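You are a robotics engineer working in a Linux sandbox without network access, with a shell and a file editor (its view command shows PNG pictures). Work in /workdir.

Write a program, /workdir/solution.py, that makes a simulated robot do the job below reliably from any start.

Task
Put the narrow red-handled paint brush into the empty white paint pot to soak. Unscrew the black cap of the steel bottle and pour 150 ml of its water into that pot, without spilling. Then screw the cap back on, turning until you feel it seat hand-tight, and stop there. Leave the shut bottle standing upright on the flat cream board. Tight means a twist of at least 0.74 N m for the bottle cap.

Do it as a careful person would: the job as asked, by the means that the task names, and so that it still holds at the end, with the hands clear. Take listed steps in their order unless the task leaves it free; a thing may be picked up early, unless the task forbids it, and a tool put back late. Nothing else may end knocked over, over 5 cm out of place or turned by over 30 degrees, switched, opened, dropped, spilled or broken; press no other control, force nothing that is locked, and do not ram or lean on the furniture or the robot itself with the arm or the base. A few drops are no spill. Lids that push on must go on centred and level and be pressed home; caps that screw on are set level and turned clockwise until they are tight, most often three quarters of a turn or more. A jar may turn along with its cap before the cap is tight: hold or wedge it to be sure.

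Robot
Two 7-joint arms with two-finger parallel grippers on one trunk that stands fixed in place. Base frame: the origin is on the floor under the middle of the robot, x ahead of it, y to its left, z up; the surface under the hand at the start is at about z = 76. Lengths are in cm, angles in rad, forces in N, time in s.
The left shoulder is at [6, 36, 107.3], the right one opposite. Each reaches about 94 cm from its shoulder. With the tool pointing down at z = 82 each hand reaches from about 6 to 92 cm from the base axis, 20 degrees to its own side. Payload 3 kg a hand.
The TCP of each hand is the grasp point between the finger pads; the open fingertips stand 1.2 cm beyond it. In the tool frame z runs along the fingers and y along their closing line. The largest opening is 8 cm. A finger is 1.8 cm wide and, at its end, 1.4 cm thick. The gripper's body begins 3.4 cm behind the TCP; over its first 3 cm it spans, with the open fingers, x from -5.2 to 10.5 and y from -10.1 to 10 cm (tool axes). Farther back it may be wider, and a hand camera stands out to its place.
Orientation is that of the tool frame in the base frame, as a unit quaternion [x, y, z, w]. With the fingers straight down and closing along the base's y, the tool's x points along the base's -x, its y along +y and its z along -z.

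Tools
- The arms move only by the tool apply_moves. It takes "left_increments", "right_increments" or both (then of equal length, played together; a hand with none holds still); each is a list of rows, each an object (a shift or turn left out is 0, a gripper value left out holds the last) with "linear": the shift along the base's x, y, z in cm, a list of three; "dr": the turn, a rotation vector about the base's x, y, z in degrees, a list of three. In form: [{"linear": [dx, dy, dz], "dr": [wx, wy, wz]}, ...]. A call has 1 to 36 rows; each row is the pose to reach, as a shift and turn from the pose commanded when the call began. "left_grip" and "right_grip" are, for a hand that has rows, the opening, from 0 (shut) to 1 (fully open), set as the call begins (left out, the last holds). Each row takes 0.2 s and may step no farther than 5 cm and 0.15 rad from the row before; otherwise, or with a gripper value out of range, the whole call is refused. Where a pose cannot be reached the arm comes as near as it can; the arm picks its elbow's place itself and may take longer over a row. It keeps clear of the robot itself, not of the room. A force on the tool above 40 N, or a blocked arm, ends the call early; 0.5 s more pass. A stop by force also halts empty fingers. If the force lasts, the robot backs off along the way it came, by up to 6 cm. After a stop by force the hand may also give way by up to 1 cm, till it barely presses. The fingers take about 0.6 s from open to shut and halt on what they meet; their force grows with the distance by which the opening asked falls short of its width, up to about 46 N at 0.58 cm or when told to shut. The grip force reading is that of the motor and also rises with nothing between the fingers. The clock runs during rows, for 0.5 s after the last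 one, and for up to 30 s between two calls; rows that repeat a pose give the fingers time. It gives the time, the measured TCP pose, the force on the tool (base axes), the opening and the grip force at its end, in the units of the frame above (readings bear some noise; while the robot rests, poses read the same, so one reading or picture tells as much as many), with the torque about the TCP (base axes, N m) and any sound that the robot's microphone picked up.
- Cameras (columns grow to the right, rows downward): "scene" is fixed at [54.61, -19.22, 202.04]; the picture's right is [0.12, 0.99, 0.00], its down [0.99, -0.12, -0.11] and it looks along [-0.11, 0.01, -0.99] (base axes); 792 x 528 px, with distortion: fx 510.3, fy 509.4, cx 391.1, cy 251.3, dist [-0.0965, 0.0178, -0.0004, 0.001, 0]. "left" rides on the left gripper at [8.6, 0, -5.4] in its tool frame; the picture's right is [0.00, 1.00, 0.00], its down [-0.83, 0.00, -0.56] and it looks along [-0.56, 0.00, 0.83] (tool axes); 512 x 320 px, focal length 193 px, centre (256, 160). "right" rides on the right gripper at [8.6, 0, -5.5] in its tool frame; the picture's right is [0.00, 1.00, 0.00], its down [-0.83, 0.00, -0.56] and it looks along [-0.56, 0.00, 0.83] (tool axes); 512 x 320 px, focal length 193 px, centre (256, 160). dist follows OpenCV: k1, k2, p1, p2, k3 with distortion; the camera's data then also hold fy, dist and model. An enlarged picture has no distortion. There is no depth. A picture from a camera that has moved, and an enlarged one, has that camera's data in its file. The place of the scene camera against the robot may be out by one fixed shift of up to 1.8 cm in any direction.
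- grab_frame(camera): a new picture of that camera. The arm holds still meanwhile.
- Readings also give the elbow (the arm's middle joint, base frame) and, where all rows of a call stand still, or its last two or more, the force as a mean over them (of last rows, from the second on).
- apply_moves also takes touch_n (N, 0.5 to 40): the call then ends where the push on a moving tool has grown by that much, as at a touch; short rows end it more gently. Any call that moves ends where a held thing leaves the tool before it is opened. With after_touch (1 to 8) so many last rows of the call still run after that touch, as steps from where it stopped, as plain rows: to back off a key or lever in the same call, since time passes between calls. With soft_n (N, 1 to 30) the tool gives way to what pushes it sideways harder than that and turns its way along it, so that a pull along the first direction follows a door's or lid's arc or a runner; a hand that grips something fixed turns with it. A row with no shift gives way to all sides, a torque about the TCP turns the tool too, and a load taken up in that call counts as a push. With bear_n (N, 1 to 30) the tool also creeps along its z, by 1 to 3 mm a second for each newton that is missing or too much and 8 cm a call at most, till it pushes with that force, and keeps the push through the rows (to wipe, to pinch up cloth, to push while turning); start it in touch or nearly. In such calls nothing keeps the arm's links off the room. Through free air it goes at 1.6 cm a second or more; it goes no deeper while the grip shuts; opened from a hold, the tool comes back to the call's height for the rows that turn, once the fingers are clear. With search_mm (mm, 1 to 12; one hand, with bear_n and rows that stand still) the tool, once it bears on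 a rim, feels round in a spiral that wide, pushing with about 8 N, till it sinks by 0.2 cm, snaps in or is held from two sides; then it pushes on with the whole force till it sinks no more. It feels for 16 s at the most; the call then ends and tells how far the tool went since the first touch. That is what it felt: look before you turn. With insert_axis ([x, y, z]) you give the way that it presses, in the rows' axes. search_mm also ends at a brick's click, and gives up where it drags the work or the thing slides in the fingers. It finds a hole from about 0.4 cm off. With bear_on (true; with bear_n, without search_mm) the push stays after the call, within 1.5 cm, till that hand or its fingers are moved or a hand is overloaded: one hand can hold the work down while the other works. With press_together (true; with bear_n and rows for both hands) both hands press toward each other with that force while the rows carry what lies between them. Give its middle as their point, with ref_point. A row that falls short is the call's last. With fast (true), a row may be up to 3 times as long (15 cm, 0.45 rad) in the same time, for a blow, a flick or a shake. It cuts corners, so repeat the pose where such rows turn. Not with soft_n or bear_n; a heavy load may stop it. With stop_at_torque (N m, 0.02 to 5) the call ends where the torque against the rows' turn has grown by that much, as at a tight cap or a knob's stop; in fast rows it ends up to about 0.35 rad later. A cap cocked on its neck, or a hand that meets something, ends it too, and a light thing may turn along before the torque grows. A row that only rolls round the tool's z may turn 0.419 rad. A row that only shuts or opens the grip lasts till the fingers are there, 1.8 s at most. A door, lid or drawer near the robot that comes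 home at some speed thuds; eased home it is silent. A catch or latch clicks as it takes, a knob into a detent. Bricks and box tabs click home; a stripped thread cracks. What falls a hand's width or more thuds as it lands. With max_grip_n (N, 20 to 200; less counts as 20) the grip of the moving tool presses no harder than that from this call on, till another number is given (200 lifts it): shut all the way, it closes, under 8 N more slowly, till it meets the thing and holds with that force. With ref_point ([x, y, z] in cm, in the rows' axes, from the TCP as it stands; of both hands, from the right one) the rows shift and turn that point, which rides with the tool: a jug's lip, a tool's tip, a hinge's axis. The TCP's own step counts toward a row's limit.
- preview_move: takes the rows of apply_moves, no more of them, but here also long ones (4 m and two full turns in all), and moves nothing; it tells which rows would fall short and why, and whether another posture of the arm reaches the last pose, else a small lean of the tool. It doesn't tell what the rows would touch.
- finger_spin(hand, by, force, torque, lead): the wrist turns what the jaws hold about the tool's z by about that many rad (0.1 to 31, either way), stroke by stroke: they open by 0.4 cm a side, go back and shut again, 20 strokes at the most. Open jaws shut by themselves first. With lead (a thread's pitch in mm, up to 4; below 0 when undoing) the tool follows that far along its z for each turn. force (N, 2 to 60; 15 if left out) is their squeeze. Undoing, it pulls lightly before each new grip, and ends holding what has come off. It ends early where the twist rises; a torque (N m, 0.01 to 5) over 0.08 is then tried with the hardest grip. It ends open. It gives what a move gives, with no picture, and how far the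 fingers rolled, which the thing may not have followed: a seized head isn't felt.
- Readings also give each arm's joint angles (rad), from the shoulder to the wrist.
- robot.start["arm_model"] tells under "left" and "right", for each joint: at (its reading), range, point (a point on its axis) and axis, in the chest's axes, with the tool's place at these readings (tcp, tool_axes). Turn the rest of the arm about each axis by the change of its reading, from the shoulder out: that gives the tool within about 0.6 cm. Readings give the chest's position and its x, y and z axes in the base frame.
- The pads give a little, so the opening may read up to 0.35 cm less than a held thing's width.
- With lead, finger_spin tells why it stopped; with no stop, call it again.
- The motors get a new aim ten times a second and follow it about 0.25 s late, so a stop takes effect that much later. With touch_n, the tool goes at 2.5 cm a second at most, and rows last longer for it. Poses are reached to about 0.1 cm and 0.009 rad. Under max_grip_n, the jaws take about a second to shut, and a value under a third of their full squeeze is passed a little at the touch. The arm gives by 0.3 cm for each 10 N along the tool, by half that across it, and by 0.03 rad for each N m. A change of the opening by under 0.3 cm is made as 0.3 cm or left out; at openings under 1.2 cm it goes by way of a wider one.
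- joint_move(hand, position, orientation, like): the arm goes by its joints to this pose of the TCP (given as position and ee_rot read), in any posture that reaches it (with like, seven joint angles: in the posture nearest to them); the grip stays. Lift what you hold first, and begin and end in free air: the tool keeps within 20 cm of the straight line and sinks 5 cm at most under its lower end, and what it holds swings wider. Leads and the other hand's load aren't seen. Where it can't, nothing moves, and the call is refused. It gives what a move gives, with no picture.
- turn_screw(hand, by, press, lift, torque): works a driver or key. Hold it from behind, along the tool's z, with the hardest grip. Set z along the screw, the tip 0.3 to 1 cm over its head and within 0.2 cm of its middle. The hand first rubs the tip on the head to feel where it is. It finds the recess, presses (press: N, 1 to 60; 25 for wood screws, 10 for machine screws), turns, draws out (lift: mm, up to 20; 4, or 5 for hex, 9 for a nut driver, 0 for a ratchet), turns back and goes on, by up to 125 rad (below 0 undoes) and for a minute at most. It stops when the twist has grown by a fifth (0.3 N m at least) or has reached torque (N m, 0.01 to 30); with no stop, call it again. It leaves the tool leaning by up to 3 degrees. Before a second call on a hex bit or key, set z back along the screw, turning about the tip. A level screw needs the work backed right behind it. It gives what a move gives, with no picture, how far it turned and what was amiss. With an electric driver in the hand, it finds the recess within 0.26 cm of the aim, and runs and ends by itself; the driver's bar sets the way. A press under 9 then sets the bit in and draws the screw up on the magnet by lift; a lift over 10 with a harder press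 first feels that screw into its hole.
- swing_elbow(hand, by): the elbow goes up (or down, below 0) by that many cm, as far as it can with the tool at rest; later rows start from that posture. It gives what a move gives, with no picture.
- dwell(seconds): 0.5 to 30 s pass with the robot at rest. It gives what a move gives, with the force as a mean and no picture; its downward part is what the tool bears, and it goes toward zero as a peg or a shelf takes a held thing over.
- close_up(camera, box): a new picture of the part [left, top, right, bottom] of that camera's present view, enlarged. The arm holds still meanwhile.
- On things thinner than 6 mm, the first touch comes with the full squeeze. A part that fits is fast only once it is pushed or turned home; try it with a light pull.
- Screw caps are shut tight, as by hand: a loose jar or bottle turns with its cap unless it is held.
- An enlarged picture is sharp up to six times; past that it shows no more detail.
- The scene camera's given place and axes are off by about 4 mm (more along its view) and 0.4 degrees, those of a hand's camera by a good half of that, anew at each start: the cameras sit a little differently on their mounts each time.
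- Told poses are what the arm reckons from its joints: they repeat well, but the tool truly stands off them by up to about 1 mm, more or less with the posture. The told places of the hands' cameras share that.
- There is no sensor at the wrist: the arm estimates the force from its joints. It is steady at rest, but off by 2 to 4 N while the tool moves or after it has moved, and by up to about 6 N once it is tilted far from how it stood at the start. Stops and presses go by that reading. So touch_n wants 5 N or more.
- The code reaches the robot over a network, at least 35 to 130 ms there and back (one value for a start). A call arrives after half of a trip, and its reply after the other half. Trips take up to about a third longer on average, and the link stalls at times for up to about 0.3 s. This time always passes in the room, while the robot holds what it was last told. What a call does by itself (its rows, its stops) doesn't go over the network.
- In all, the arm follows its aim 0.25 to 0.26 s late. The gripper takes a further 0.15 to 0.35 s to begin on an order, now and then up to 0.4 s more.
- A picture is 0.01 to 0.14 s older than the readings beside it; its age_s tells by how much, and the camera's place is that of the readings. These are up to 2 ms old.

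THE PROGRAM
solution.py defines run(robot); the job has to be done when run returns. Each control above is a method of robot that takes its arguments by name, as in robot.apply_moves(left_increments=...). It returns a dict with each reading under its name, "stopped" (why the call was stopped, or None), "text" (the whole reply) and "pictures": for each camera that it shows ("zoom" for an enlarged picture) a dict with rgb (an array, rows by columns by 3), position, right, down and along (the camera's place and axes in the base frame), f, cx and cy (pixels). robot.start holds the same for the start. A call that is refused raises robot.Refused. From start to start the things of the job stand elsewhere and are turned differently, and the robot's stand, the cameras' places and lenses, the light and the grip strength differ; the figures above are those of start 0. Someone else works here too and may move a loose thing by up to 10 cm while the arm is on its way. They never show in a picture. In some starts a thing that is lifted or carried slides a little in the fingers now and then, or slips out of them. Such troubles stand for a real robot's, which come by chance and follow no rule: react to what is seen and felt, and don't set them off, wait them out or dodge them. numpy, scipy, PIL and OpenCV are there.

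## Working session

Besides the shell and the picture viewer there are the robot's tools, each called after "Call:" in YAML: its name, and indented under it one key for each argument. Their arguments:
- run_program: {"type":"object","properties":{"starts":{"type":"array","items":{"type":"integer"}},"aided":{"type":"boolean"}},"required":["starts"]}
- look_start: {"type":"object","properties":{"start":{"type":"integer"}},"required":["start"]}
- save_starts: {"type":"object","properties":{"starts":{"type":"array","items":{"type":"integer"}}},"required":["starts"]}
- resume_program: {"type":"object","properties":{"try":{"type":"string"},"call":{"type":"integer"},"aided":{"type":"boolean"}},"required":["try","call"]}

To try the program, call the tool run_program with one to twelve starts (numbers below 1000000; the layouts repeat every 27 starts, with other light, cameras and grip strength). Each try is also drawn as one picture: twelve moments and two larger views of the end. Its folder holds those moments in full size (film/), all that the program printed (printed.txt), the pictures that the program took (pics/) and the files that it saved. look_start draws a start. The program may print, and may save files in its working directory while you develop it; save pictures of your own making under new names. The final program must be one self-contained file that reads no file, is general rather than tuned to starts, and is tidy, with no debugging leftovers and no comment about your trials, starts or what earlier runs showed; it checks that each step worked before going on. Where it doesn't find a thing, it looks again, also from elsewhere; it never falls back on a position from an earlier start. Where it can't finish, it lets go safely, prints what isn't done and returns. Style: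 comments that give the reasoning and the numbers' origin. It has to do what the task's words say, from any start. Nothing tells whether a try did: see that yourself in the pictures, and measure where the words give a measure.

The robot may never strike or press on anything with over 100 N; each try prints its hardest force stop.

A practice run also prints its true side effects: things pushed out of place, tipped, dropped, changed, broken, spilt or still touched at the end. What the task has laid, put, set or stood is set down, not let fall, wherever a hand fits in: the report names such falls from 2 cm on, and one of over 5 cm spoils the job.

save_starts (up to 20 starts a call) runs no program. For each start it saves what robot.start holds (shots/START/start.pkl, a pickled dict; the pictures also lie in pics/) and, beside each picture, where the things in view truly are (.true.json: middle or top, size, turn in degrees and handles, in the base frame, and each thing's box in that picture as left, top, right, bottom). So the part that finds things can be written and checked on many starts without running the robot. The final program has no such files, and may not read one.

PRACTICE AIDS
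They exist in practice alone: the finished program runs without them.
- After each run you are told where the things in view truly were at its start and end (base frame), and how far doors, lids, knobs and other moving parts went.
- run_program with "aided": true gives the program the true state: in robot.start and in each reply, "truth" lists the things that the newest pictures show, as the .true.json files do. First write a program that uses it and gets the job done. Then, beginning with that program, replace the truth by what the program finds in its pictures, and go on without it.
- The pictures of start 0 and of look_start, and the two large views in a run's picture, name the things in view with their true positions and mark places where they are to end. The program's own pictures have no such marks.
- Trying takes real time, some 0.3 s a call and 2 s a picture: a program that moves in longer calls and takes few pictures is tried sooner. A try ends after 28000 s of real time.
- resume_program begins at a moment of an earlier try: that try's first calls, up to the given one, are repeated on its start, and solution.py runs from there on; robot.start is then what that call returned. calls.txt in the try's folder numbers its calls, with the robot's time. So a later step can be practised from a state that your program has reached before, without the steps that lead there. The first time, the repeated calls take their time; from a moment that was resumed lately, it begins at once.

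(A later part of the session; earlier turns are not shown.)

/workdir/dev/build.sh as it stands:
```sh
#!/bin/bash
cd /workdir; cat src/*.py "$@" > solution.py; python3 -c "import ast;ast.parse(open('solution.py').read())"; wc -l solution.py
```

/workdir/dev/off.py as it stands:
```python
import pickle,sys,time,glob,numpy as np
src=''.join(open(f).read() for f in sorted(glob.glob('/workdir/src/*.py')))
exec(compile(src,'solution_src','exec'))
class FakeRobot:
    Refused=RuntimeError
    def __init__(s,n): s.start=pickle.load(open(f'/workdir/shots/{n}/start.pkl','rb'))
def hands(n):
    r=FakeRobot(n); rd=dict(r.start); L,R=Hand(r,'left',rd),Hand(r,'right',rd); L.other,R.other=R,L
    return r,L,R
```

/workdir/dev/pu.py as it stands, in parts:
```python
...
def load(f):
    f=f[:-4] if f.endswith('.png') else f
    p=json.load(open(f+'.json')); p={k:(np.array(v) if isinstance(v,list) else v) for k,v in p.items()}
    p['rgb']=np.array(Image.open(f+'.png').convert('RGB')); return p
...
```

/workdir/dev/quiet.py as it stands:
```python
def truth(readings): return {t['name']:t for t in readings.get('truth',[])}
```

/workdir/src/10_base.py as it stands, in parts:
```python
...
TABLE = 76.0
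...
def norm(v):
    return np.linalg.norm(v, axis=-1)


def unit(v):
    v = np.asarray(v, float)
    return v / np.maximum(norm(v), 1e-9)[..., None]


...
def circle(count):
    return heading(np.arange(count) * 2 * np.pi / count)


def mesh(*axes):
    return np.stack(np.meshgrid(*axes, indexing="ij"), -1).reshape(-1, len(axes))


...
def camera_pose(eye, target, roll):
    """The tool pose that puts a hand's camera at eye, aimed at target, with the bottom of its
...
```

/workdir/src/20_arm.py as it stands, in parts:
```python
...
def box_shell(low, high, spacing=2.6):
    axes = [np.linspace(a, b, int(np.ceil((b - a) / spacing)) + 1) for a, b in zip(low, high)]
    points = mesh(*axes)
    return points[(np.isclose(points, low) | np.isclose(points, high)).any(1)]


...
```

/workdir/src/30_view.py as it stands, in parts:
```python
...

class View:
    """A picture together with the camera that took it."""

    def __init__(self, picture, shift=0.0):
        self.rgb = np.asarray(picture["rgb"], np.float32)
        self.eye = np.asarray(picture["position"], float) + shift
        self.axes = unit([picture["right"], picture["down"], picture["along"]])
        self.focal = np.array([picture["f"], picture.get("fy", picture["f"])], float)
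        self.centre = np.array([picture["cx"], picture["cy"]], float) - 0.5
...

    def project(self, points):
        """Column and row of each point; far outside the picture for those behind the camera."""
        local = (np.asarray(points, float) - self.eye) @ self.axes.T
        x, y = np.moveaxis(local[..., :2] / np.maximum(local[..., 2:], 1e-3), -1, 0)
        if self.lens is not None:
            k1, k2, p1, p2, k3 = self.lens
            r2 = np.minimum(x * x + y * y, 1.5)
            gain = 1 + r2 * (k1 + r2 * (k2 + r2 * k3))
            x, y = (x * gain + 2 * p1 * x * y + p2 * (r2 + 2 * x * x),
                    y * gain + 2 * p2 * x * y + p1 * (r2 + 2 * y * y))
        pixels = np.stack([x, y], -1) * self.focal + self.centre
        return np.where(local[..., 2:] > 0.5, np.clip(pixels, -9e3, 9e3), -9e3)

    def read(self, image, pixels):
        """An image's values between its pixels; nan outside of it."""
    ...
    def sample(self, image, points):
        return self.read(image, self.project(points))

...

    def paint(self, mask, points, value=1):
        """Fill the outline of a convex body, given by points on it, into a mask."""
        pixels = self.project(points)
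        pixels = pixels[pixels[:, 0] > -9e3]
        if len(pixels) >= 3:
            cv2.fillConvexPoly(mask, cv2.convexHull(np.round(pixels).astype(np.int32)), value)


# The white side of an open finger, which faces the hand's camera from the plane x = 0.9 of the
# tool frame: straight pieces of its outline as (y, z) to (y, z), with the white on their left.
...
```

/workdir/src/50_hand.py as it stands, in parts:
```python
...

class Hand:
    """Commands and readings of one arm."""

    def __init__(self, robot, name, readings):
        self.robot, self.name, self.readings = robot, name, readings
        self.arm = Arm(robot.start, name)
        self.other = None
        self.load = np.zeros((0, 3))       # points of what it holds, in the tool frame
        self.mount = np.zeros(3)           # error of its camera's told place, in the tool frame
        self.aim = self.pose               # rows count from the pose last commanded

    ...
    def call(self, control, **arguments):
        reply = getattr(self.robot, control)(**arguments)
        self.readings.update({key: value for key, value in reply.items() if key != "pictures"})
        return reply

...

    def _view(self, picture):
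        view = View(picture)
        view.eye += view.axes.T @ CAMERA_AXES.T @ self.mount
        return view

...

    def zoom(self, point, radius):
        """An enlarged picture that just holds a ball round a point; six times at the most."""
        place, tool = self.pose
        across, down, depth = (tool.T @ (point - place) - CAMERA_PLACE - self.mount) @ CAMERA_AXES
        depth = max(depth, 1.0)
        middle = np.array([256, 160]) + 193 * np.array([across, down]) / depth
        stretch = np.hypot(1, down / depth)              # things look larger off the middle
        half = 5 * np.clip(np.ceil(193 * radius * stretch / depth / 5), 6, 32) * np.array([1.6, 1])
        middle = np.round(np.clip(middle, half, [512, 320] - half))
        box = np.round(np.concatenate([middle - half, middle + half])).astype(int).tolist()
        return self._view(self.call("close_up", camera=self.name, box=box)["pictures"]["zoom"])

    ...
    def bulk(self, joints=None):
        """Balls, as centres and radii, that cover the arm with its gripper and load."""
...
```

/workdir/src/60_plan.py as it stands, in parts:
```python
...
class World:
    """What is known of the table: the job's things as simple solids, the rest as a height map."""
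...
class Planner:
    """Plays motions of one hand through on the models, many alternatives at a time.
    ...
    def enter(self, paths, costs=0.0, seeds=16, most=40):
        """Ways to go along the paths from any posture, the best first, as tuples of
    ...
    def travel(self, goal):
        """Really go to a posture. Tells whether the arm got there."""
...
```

View /workdir/dev/v.png

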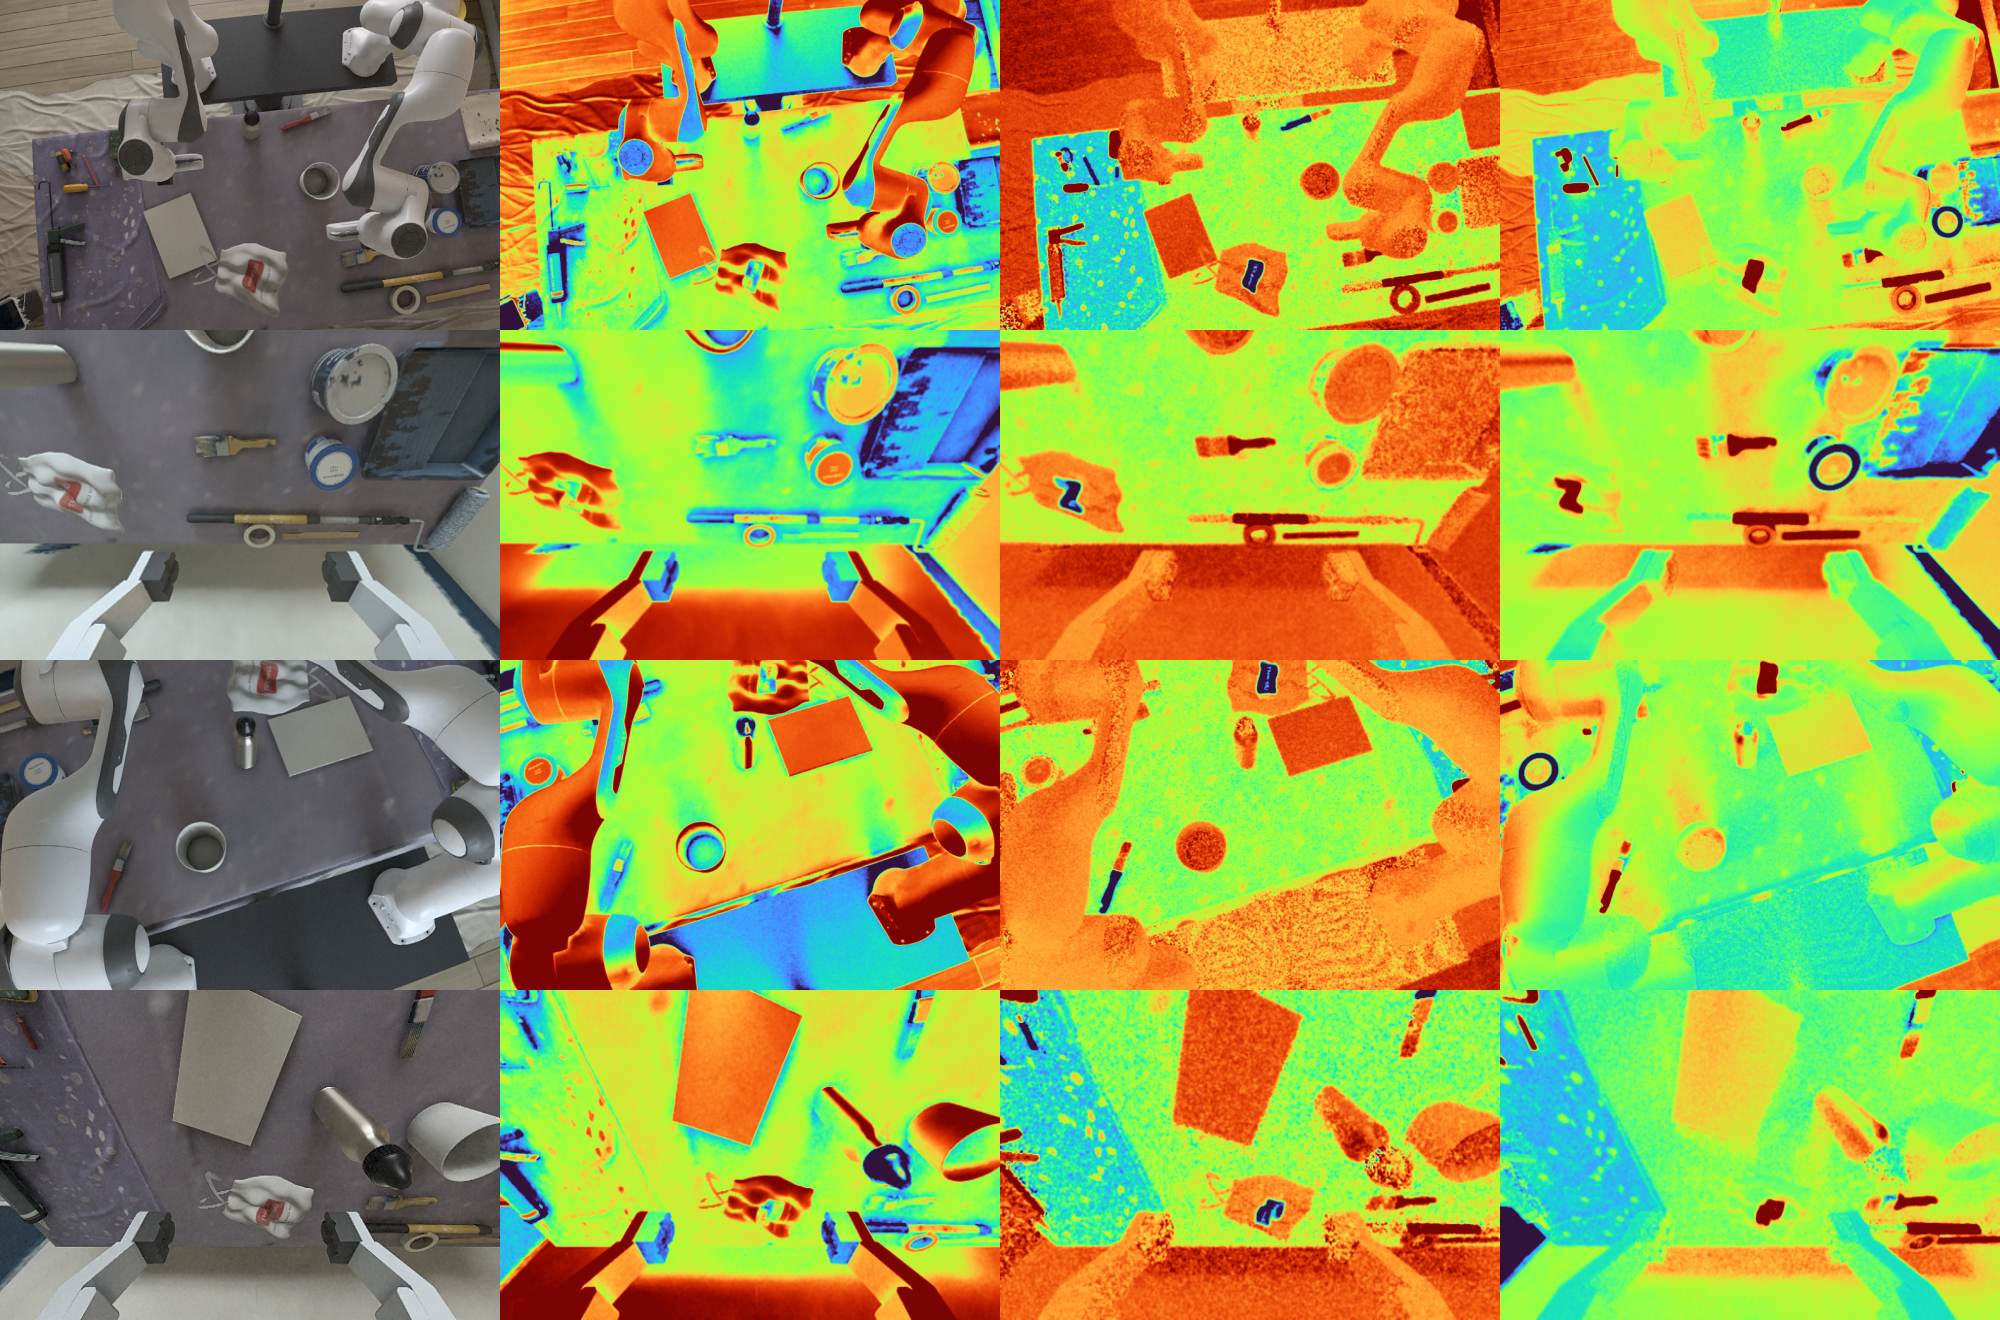

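```bash
cd /workdir; python3 - <<'E'
s=open('src/30_view.py').read()
old=s[s.index('class View:'):s.index('    def project')]
new='''def ramp(values, low, high):
    return np.clip((values - low) / (high - low), 0, 1)


def average(values, axis=None, least=0.0):
    """Mean of what is not nan, as if filled up with zeros to that share of all the values."""
    count = np.maximum(np.isfinite(values).sum(axis), least * np.size(values, axis))
    return np.nansum(values, axis) / np.maximum(count, 1e-9)


class View:
    """A picture together with the camera that took it."""

    def __init__(self, picture):
        self.rgb = np.asarray(picture["rgb"], np.float32)
        self.eye = np.array(picture["position"], float)
        self.axes = unit([picture["right"], picture["down"], picture["along"]])
        self.focal = np.array([picture["f"], picture.get("fy", picture["f"])], float)
        self.centre = np.array([picture["cx"], picture["cy"]], float) - 0.5
        self.lens = picture.get("dist")
        self.size = np.array(self.rgb.shape[1::-1])
        self.hidden = np.zeros(self.rgb.shape[:2], np.uint8)     # pixels that show the robot
        self.doubt = 0.0                                         # how far the camera may be out

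    def tones(self, blur):
        """Lightness, greenness and warmth as log ratios, so that a cast or a shadow only adds."""
        red, green, blue = np.moveaxis(np.log(cv2.GaussianBlur(self.rgb, (0, 0), blur) + 4), 2, 0)
        tones = np.dstack([(red + green + blue) / 3, green - (red + blue) / 2, red - blue])
        tones[self.hidden > 0] = np.nan
        return tones

    def cloth_tone(self):
        """The purple cloth is the least green of what covers much of the table, or None."""
        tones = self.sample(self.tones(1.0), mesh(np.arange(45, 95), np.arange(-40, 40), [TABLE]))
        tones = tones[np.isfinite(tones[:, 0])]
        if len(tones) < 300:
            return None
        return np.median(tones[tones[:, 1] < np.percentile(tones[:, 1], 45)], 0)

    def classify(self, cloth):
        """Grade each pixel against the cloth. Whatever is grey, white or cream is 0.08 to 0.13
        greener than it, in light and in shadow; the red handle is 0.5 to 1 warmer."""
        self.light, self.green, self.warm = cv2.split(self.tones(1.0) - cloth.astype(np.float32))
        neutral = ramp(self.green, 0.02, 0.08)
        self.red = ramp(self.warm, 0.25, 0.5) * ramp(-self.green, -0.02, 0.06)
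        self.solid = np.maximum.reduce([neutral, self.red, ramp(-self.warm, 0.3, 0.4)])
        self.pale = neutral * ramp(self.warm, -0.15, -0.05) * ramp(-self.warm, -0.55, -0.4)
        self.dark = ramp(-self.light, 0.3, 0.8)
        return self

'''
s=s.replace(old,new)
old=s[s.index('    def paint'):s.index('# The white side')]
new='''    def hide(self, points):
        """Leave out the pixels of a convex body that is given by points on it."""
        pixels = self.project(points)
        pixels = pixels[pixels[:, 0] > -9e3]
        if len(pixels) >= 3:
            cv2.fillConvexPoly(self.hidden, cv2.convexHull(np.round(pixels).astype(np.int32)), 1)

    def hide_balls(self, centres, radii):
        rays = unit(centres - self.eye)
        across = unit(np.cross(rays, self.axes[1]))
        for centre, radius, a, b in zip(centres, radii, across, np.cross(rays, across)):
            self.hide(centre + radius * circle(12)[:, :2] @ [a, b])

    def outline(self, body, count=90):
        """Points all round the silhouette of a convex body, and the way outward at each."""
        rays = (body - self.eye) @ self.axes.T
        flat = rays[:, :2] / np.maximum(rays[:, 2:], 0.5)
        ring = cv2.convexHull((flat * 1000).astype(np.float32), returnPoints=False)[:, 0]
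        ring = np.append(ring, ring[0])
        lengths = np.cumsum([0, *norm(np.diff(unit(rays[ring]), axis=0))])
        at = (np.arange(count) + 0.5) / count * lengths[-1]
        points = np.column_stack([np.interp(at, lengths, c) for c in body[ring].T])
        edges = np.diff(body[ring], axis=0)[np.searchsorted(lengths, at) - 1]
        outward = unit(np.cross(edges, points - self.eye))
        return points, outward * np.sign(((points - body.mean(0)) * outward).sum(1))[:, None]


'''
s=s.replace(old,new)
open('src/30_view.py','w').write(s)

s=open('src/50_hand.py').read()
old=s[s.index('    def _view'):s.index('    def zoom')]
new='''    def view(self, picture):
        """A picture of its camera, rid of the mount's error and of what shows the robot."""
        view, (place, tool) = View(picture), self.pose
        view.eye += tool @ self.mount
        for side in (-1, 1):
            finger = FINGER + [0, self.width / 2, 0]
            view.hide(place + finger * [1, side, 1] @ tool.T)
        view.hide(place + box_shell([-3, -10, -3.5], [2.6, 10, -3.3], 20) @ tool.T)
        view.hide_balls(*self.other.bulk())
        return view if self.cloth is None else view.classify(self.cloth)

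    def look(self):
        return self.view(self.call("grab_frame", camera=self.name)["pictures"][self.name])

'''
s=s.replace(old,new).replace("return self._view(self.call(\"close_up\"","return self.view(self.call(\"close_up\"")
s=s.replace("""        self.aim = self.pose               # rows""","""        self.cloth = None                  # the cloth's tone in its camera
        self.aim = self.pose               # rows""")
s=s.replace('''class Hand:
''','''# Corners of a shut finger on the tool's +y side, with 0.2 cm to spare.
FINGER = np.array([[x * wide, y, z] for x in (-1, 1) for wide, y, z in
                   ((1.1, -0.2, 1.4), (1.1, 1.7, 1.4), (1.1, -0.2, -1.0), (1.4, 0.6, -3.5), (1.4, 3.9, -3.5))])


class Hand:
''')
open('src/50_hand.py','w').write(s)
E
cat > /tmp/a.py <<'E'
exec(open('/workdir/dev/off.py').read())
from PIL import Image
rows=[]
for n in (0,4):
    D=pickle.load(open(f'/workdir/runs/011_start{n}/survey.pkl','rb'))
    r,L,R=hands(n); L.readings.update(D['rd'])
    ims=[]
    for c,p in D['pics']:
        if c=='scene':
            v=View(p); v.hide_balls(*L.bulk()); v.hide_balls(*R.bulk())
        else: v={'left':L,'right':R}[c].view(p)
        t=v.cloth_tone(); print(n,c,t, View(r.start['pictures'][c]).cloth_tone()); v.classify(t)
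        im=(255*(v.rgb/255)**.7).astype('u1'); im[v.hidden>0]//=np.array([1,2,2],'u1')
        m=(np.nan_to_num(np.dstack([np.maximum(v.red,v.pale),v.pale,v.solid-v.red]),nan=.3)*255).clip(0,255).astype('u1')
        ims.append(np.vstack([cv2.resize(i,(640,400),interpolation=cv2.INTER_AREA) for i in (im,m)]))
    rows.append(np.hstack(ims))
Image.fromarray(np.vstack(rows)).save('dev/v.png')
E
python3 /tmp/a.py
```

```text
0 left [ 4.2067394  -0.07521595  0.09310348] [ 4.1429405  -0.07617791  0.0948125 ]
0 right [ 4.030599   -0.07551716  0.0796378 ] [ 4.0763893  -0.07342198  0.0770425 ]
0 scene [ 4.0682583 -0.0851281  0.0989248] [ 4.0416574  -0.08238076  0.08969996]
4 left [ 4.276907   -0.0934004   0.18197733] [ 4.223731   -0.09279321  0.18166564]
4 right [ 4.209982   -0.10231218  0.09841214] [ 4.3169184  -0.09915249  0.09371839]
4 scene [ 4.3055882  -0.0967725   0.06557065] [ 4.303802   -0.09681115  0.06479406]
```

View /workdir/dev/v.png

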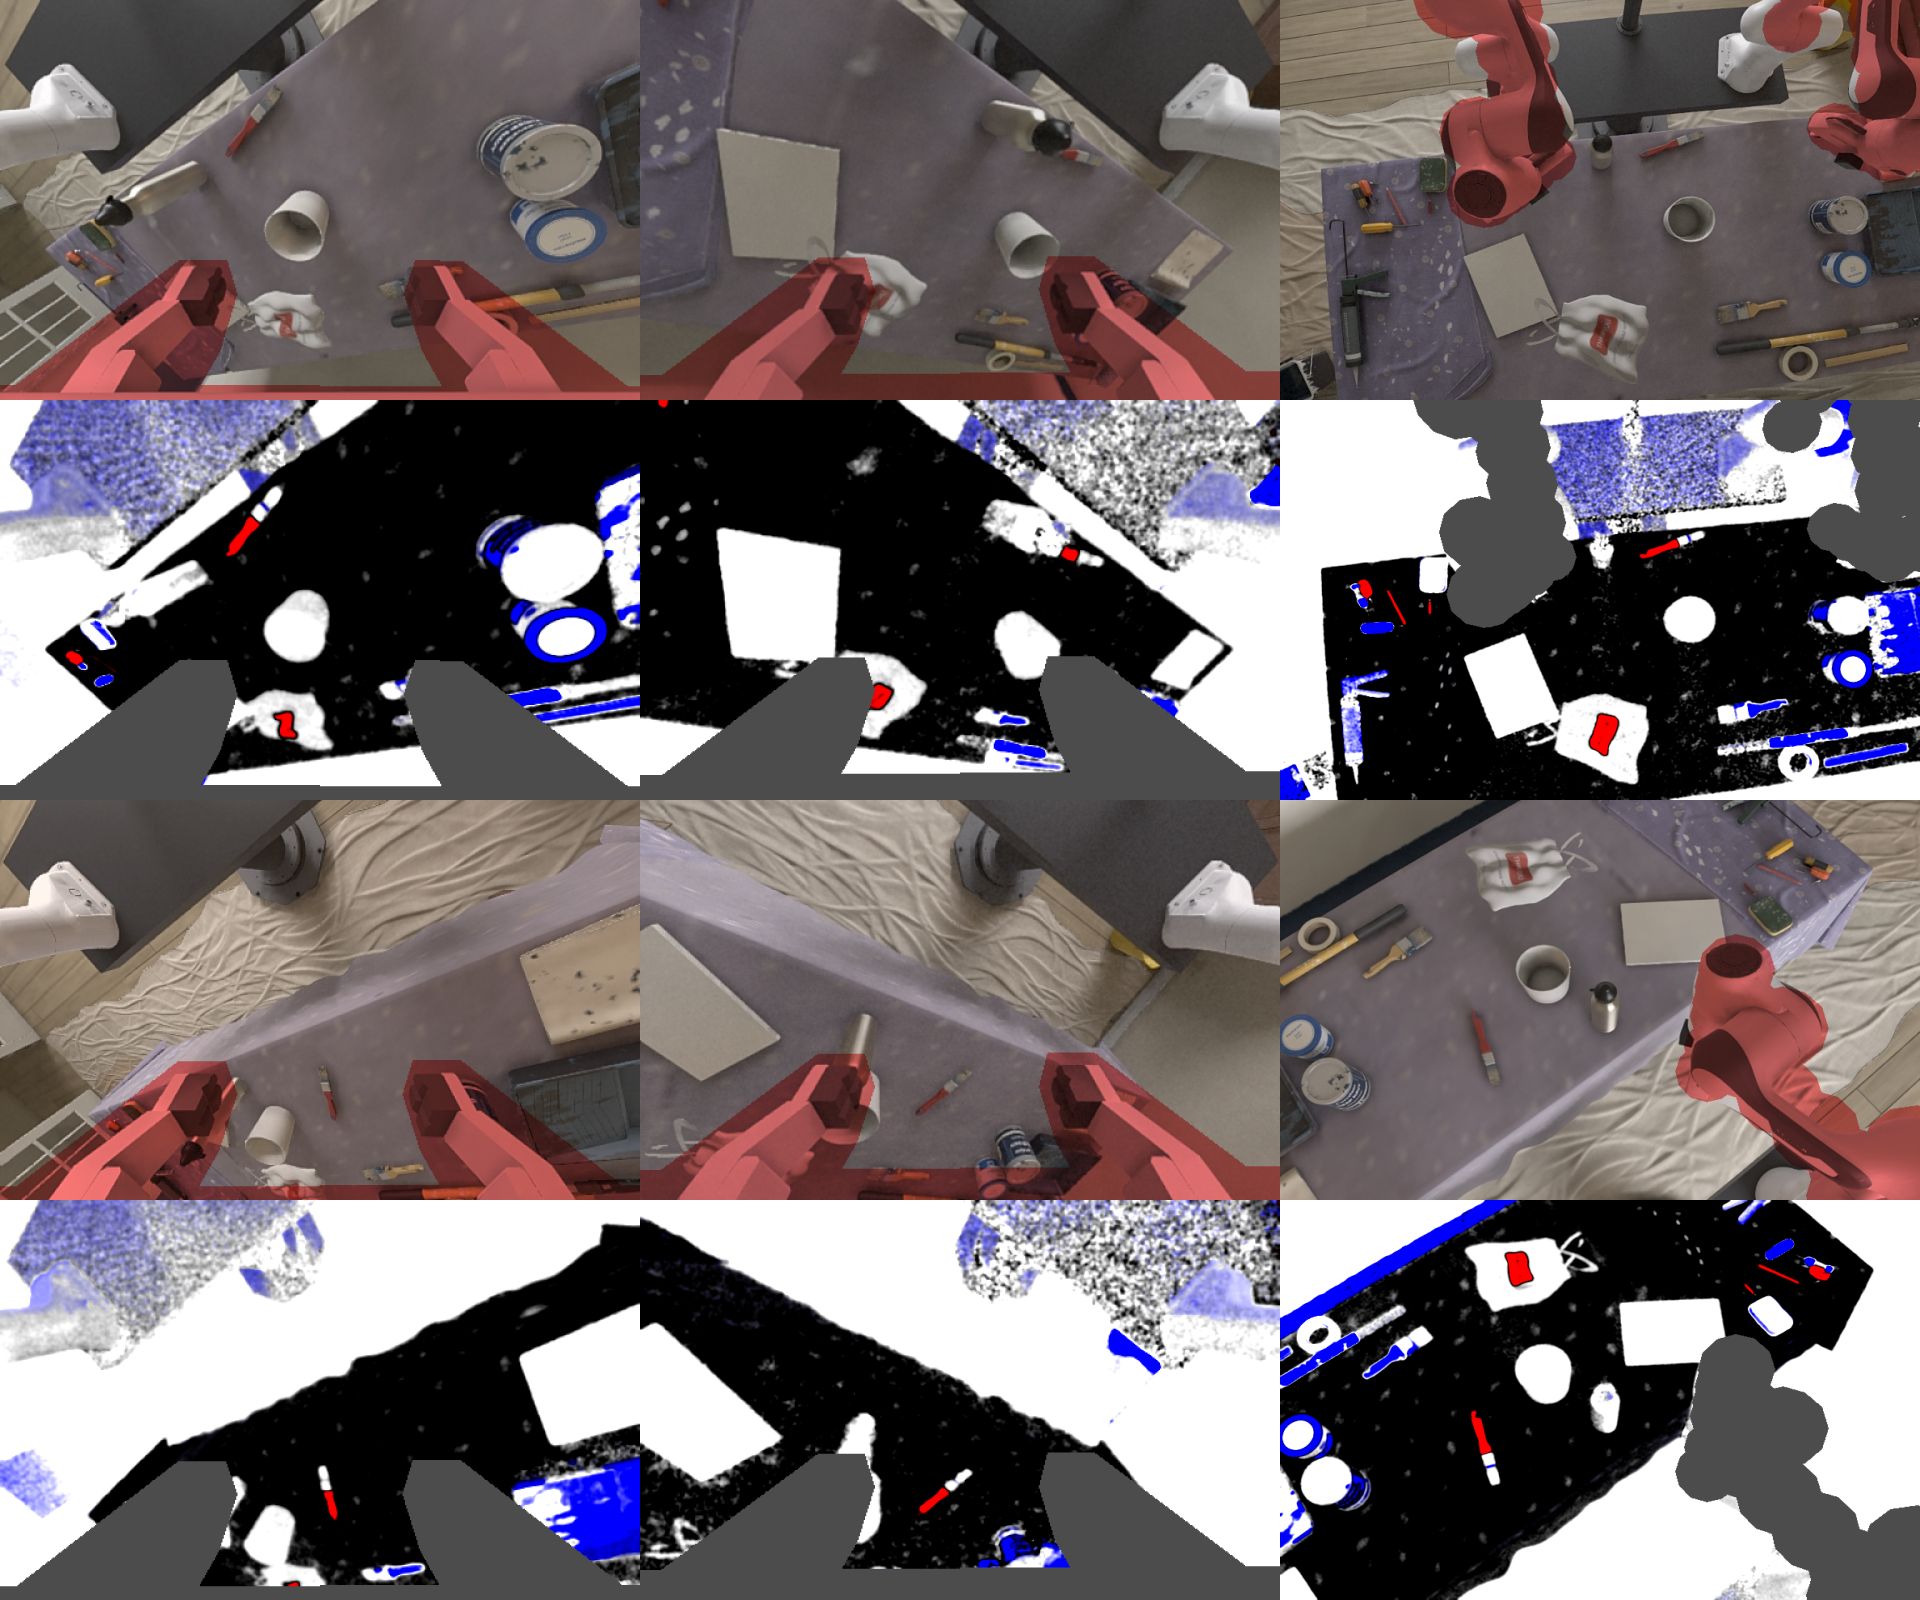

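```bash
cd /workdir; python3 - <<'E'
s=open('src/50_hand.py').read()
old=s[s.index('FINGER = np'):s.index('class Hand')]
s=s.replace(old,'''FINGER = np.array([[x, y, z] for x in (-1.0, 1.05)
                   for y, z in ((-0.15, 1.25), (1.55, 1.25), (-0.15, -0.9), (1.4, -3.6), (3.6, -3.6))])


''').replace("with 0.2 cm to spare","with a little to spare")
s=s.replace("""        view.hide(place + box_shell([-3, -10, -3.5], [2.6, 10, -3.3], 20) @ tool.T)
""","""        view.hide(place + box_shell([-3, -10, -3.7], [1.8, 10, -3.6], 20) @ tool.T)
""")
open('src/50_hand.py','w').write(s)
E
cat > dev/e6.py <<'E'
import pickle
def front_edge(views):
    xs=np.arange(10,80.); cells=mesh(xs,np.arange(-40,40.),[TABLE])
    cloth=np.array([1-v.sample(v.solid,cells) for v in views])
    share=(np.nan_to_num(cloth).max(0)>0.5).reshape(len(xs),-1).mean(1)
    return xs[np.argmax(share>0.4)]
def run(robot):
    rd=dict(robot.start); L,R=Hand(robot,'left',rd),Hand(robot,'right',rd); L.other,R.other=R,L; W=World()
    out={'start':{k:v for k,v in robot.start.items() if k!='pictures'},'pics':[]}; T=truth(rd)
    v=View(robot.start['pictures']['scene']); v.hide_balls(*L.bulk()); v.hide_balls(*R.bulk())
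    views=[v]+[h.view(robot.start['pictures'][h.name]) for h in (L,R)]
    views=[v.classify(v.cloth_tone()) for v in views if v.cloth_tone() is not None]
    edge=front_edge(views); print('edge',edge)
    for h in (L,R):
        s=h.arm.side
        paths=[[camera_pose(np.array([min(edge+14,58),34*s-4,134.]),np.array([edge+37,24*s-4,76.]),0.)]]
        P=Planner(h,W); ways=P.enter(paths); ok=P.travel(ways[0][2])
        if not ok: print('travel failed')
    for c in('left','right','scene'):
        r=robot.grab_frame(camera=c); T.update(truth(r)); out['pics'].append((c,r['pictures'][c]))
    out['rd']={k:v for k,v in rd.items() if k!='pictures'}; out['T']=T
    pickle.dump(out,open('survey.pkl','wb'))
E
dev/build.sh dev/quiet.py dev/e6.py
```

```text
679 solution.py
```

Call:
run_program:
  starts: [0,1,2,3,4,5,6,7,8,9,10,11]
  aided: true

```text
start 0: the program ran to its end; ended at 6 s after 6 calls; force stops 0; side effects: none; picture: runs/012_start0/film.png
truly, at the start (base frame, cm): narrow paint brush middle [29.3, 7.4, 76.7], turned 105.0 degrees; paint pot middle [54.7, 7.4, 82.0], turned 52.0 degrees; steel bottle middle [31.7, -15.2, 87.9], turned 153.0 degrees; sample board middle [69.8, -47.2, 76.6], turned 106.0 degrees; bottle cap middle [31.1, -14.9, 100.5], turned 153.0 degrees; wide paint brush middle [85.9, 25.2, 76.7], turned -86.0 degrees
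truly, at the end (base frame, cm): narrow paint brush middle [29.3, 7.4, 76.7], turned 105.0 degrees; paint pot middle [54.7, 7.4, 82.0], turned 52.0 degrees; steel bottle middle [31.7, -15.2, 87.9], turned 153.0 degrees; sample board middle [69.8, -47.2, 76.6], turned 106.0 degrees; bottle cap middle [31.1, -14.9, 100.5], turned 153.0 degrees
edge 17.0

start 1: the program ran to its end; ended at 4 s after 5 calls; force stops 0; side effects: none; picture: runs/012_start1/film.png
truly, at the start (base frame, cm): narrow paint brush middle [28.1, 25.1, 76.7], turned -109.0 degrees; paint pot middle [65.8, 27.5, 82.0], turned 106.0 degrees; steel bottle middle [40.2, -16.6, 87.9], turned -128.0 degrees; sample board middle [61.0, -38.5, 76.6], turned 16.0 degrees; bottle cap middle [39.8, -17.1, 100.5], turned -128.0 degrees; tin lid middle [59.0, 53.0, 88.8], turned -75.0 degrees
truly, at the end (base frame, cm): narrow paint brush middle [28.1, 25.1, 76.7], turned -109.0 degrees; paint pot middle [65.8, 27.5, 82.0], turned 106.0 degrees; steel bottle middle [40.2, -16.6, 87.9], turned -128.0 degrees; sample board middle [61.0, -38.5, 76.6], turned 16.0 degrees; bottle cap middle [39.8, -17.1, 100.5], turned -128.0 degrees
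edge 24.0

start 2: the program ran to its end; ended at 4 s after 5 calls; force stops 0; side effects: none; picture: runs/012_start2/film.png
truly, at the start (base frame, cm): narrow paint brush middle [46.7, 30.7, 76.7], turned -146.0 degrees; paint pot middle [47.4, 7.8, 82.0], turned 4.0 degrees; steel bottle middle [25.3, -7.7, 87.9], turned 32.0 degrees; sample board middle [50.0, -30.4, 76.6], turned 110.0 degrees; tin lid middle [54.0, 48.0, 88.8], turned -75.0 degrees; bottle cap middle [25.8, -7.4, 100.5], turned 32.0 degrees; wide paint brush middle [77.5, 24.6, 76.7], turned -86.0 degrees; navy paint tin middle [54.0, 48.0, 82.2], turned -75.0 degrees; lid middle [71.0, 49.0, 84.8], turned -80.0 degrees
truly, at the end (base frame, cm): narrow paint brush middle [46.7, 30.7, 76.7], turned -146.0 degrees; paint pot middle [47.4, 7.8, 82.0], turned 4.0 degrees; steel bottle middle [25.3, -7.7, 87.9], turned 32.0 degrees; sample board middle [50.0, -30.4, 76.6], turned 110.0 degrees; bottle cap middle [25.8, -7.4, 100.5], turned 32.0 degrees
edge 16.0

start 3: the program ran to its end; ended at 4 s after 5 calls; force stops 0; side effects: none; picture: runs/012_start3/film.png
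truly, at the start (base frame, cm): narrow paint brush middle [34.6, 36.4, 76.7], turned -7.0 degrees; paint pot middle [54.4, 12.6, 82.0], turned -113.0 degrees; steel bottle middle [35.3, -13.9, 87.9], turned 32.0 degrees; sample board middle [32.4, -34.1, 76.6], turned -69.0 degrees; bottle cap middle [35.8, -13.6, 100.5], turned 32.0 degrees; tin lid middle [54.0, 53.0, 88.8], turned -75.0 degrees; wide paint brush middle [77.9, 29.6, 76.7], turned -86.0 degrees; carrier bag middle [82.7, -23.2, 77.1]
truly, at the end (base frame, cm): narrow paint brush middle [34.6, 36.4, 76.7], turned -7.0 degrees; paint pot middle [54.4, 12.6, 82.0], turned -113.0 degrees; steel bottle middle [35.3, -13.9, 87.9], turned 32.0 degrees; sample board middle [32.4, -34.1, 76.6], turned -69.0 degrees; bottle cap middle [35.8, -13.6, 100.5], turned 32.0 degrees
edge 17.0

start 4: the program ran to its end; ended at 8 s after 7 calls; force stops 0; side effects: none; picture: runs/012_start4/film.png
truly, at the start (base frame, cm): narrow paint brush middle [82.2, -1.6, 76.7], turned 161.0 degrees; paint pot middle [87.4, -25.3, 82.0], turned 18.0 degrees; steel bottle middle [69.2, -30.5, 87.9], turned 38.0 degrees; sample board middle [79.2, -62.8, 76.6], turned -35.0 degrees; bottle cap middle [69.7, -30.1, 100.5], turned 38.0 degrees
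truly, at the end (base frame, cm): narrow paint brush middle [82.2, -1.6, 76.7], turned 161.0 degrees; paint pot middle [87.4, -25.3, 82.0], turned 18.0 degrees; steel bottle middle [69.2, -30.5, 87.9], turned 38.0 degrees; sample board middle [79.2, -62.8, 76.6], turned -35.0 degrees; bottle cap middle [69.7, -30.1, 100.5], turned 38.0 degrees
edge 48.0

start 5: the program ran to its end; ended at 4 s after 5 calls; force stops 0; side effects: none; picture: runs/012_start5/film.png
truly, at the start (base frame, cm): narrow paint brush middle [29.8, -1.5, 76.7], turned 7.0 degrees; paint pot middle [55.5, 13.8, 82.0], turned -60.0 degrees; steel bottle middle [49.5, -14.0, 87.9], turned 73.0 degrees; sample board middle [43.8, -36.6, 76.6], turned -110.0 degrees; bottle cap middle [49.7, -13.4, 100.5], turned 73.0 degrees
truly, at the end (base frame, cm): narrow paint brush middle [29.8, -1.5, 76.7], turned 7.0 degrees; paint pot middle [55.5, 13.8, 82.0], turned -60.0 degrees; steel bottle middle [49.5, -14.0, 87.9], turned 73.0 degrees; sample board middle [43.8, -36.6, 76.6], turned -110.0 degrees; bottle cap middle [49.7, -13.4, 100.5], turned 73.0 degrees
edge 16.0

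start 6: the program ran to its end; ended at 6 s after 6 calls; force stops 0; side effects: none; picture: runs/012_start6/film.png
truly, at the start (base frame, cm): narrow paint brush middle [58.8, 22.6, 76.7], turned -154.0 degrees; paint pot middle [73.7, 3.9, 82.0], turned -45.0 degrees; steel bottle middle [64.8, -13.6, 87.9], turned -47.0 degrees; sample board middle [62.1, -36.8, 76.6], turned 168.0 degrees; bottle cap middle [65.2, -14.1, 100.5], turned -47.0 degrees
truly, at the end (base frame, cm): narrow paint brush middle [58.8, 22.6, 76.7], turned -154.0 degrees; paint pot middle [73.7, 3.9, 82.0], turned -45.0 degrees; steel bottle middle [64.8, -13.6, 87.9], turned -47.0 degrees; sample board middle [62.1, -36.8, 76.6], turned 168.0 degrees; bottle cap middle [65.2, -14.1, 100.5], turned -47.0 degrees
edge 41.0

start 7: the program ran to its end; ended at 5 s after 5 calls; force stops 0; side effects: none; picture: runs/012_start7/film.png
truly, at the start (base frame, cm): narrow paint brush middle [28.1, 24.8, 76.7], turned -100.0 degrees; paint pot middle [42.4, 17.9, 82.0], turned -87.0 degrees; steel bottle middle [27.5, -2.6, 87.9], turned -102.0 degrees; sample board middle [41.4, -40.2, 76.6], turned -51.0 degrees; tin lid middle [59.0, 48.0, 88.8], turned -75.0 degrees; lid middle [76.0, 49.0, 84.8], turned -80.0 degrees; wide paint brush middle [76.5, 24.6, 76.7], turned -86.0 degrees; navy paint tin middle [59.0, 48.0, 82.2], turned -75.0 degrees; wall filler tub middle [76.0, 49.0, 80.5], turned -80.0 degrees; bottle cap middle [27.4, -3.2, 100.5], turned -102.0 degrees
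truly, at the end (base frame, cm): narrow paint brush middle [28.1, 24.8, 76.7], turned -100.0 degrees; paint pot middle [42.4, 17.9, 82.0], turned -87.0 degrees; steel bottle middle [27.5, -2.6, 87.9], turned -102.0 degrees; sample board middle [41.4, -40.2, 76.6], turned -51.0 degrees; bottle cap middle [27.4, -3.2, 100.5], turned -102.0 degrees
edge 21.0

start 8: the program ran to its end; ended at 4 s after 5 calls; force stops 0; side effects: none; picture: runs/012_start8/film.png
truly, at the start (base frame, cm): narrow paint brush middle [29.9, 4.9, 76.7], turned 76.0 degrees; paint pot middle [63.4, 23.0, 82.0], turned -81.0 degrees; steel bottle middle [42.1, 17.8, 87.9], turned -124.0 degrees; sample board middle [38.5, -30.1, 76.6], turned -152.0 degrees; bottle cap middle [41.7, 17.3, 100.5], turned -124.0 degrees; tin lid middle [54.0, 58.0, 88.8], turned -75.0 degrees; navy paint tin middle [54.0, 58.0, 82.2], turned -75.0 degrees
truly, at the end (base frame, cm): narrow paint brush middle [29.9, 4.9, 76.7], turned 76.0 degrees; paint pot middle [63.4, 23.0, 82.0], turned -81.0 degrees; steel bottle middle [42.1, 17.8, 87.9], turned -124.0 degrees; sample board middle [38.5, -30.1, 76.6], turned -152.0 degrees; bottle cap middle [41.7, 17.3, 100.5], turned -124.0 degrees
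edge 18.0

start 9: the program ran to its end; ended at 4 s after 5 calls; force stops 0; side effects: none; picture: runs/012_start9/film.png
truly, at the start (base frame, cm): narrow paint brush middle [27.9, -0.6, 76.7], turned -2.0 degrees; paint pot middle [45.5, 27.9, 82.0], turned -75.0 degrees; steel bottle middle [58.9, -11.3, 87.9], turned -11.0 degrees; sample board middle [45.2, -43.7, 76.6], turned -87.0 degrees; bottle cap middle [59.5, -11.4, 100.5], turned -11.0 degrees
truly, at the end (base frame, cm): narrow paint brush middle [27.9, -0.6, 76.7], turned -2.0 degrees; paint pot middle [45.5, 27.9, 82.0], turned -75.0 degrees; steel bottle middle [58.9, -11.3, 87.9], turned -11.0 degrees; sample board middle [45.2, -43.7, 76.6], turned -87.0 degrees; bottle cap middle [59.5, -11.4, 100.5], turned -11.0 degrees
edge 17.0

start 10: the program ran to its end; ended at 3 s after 5 calls; force stops 0; side effects: none; picture: runs/012_start10/film.png
truly, at the start (base frame, cm): narrow paint brush middle [37.1, 29.6, 76.7], turned -33.0 degrees; paint pot middle [67.2, 19.7, 82.0], turned -1.0 degrees; steel bottle middle [41.7, -8.0, 87.9], turned 83.0 degrees; sample board middle [50.8, -34.6, 76.6], turned -81.0 degrees; bottle cap middle [41.8, -7.4, 100.5], turned 83.0 degrees; tin lid middle [54.0, 48.0, 88.8], turned -75.0 degrees; lid middle [71.0, 49.0, 84.8], turned -80.0 degrees; navy paint tin middle [54.0, 48.0, 82.2], turned -75.0 degrees
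truly, at the end (base frame, cm): narrow paint brush middle [37.1, 29.6, 76.7], turned -33.0 degrees; paint pot middle [67.2, 19.7, 82.0], turned -1.0 degrees; steel bottle middle [41.7, -8.0, 87.9], turned 83.0 degrees; sample board middle [50.8, -34.6, 76.6], turned -81.0 degrees; bottle cap middle [41.8, -7.4, 100.5], turned 83.0 degrees; tin lid middle [54.0, 48.0, 88.8], turned -75.0 degrees
edge 19.0

start 11: the program ran to its end; ended at 4 s after 5 calls; force stops 0; side effects: none; picture: runs/012_start11/film.png
truly, at the start (base frame, cm): narrow paint brush middle [38.7, 28.5, 76.7], turned -69.0 degrees; paint pot middle [51.0, 5.9, 82.0], turned -1.0 degrees; steel bottle middle [54.1, -10.1, 87.9], turned 69.0 degrees; sample board middle [45.3, -44.6, 76.6], turned 152.0 degrees; bottle cap middle [54.3, -9.5, 100.5], turned 69.0 degrees
truly, at the end (base frame, cm): narrow paint brush middle [38.7, 28.5, 76.7], turned -69.0 degrees; paint pot middle [51.0, 5.9, 82.0], turned -1.0 degrees; steel bottle middle [54.1, -10.1, 87.9], turned 69.0 degrees; sample board middle [45.3, -44.6, 76.6], turned 152.0 degrees; bottle cap middle [54.3, -9.5, 100.5], turned 69.0 degrees; tin lid middle [59.0, 48.0, 88.8], turned -75.0 degrees
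edge 33.0
```

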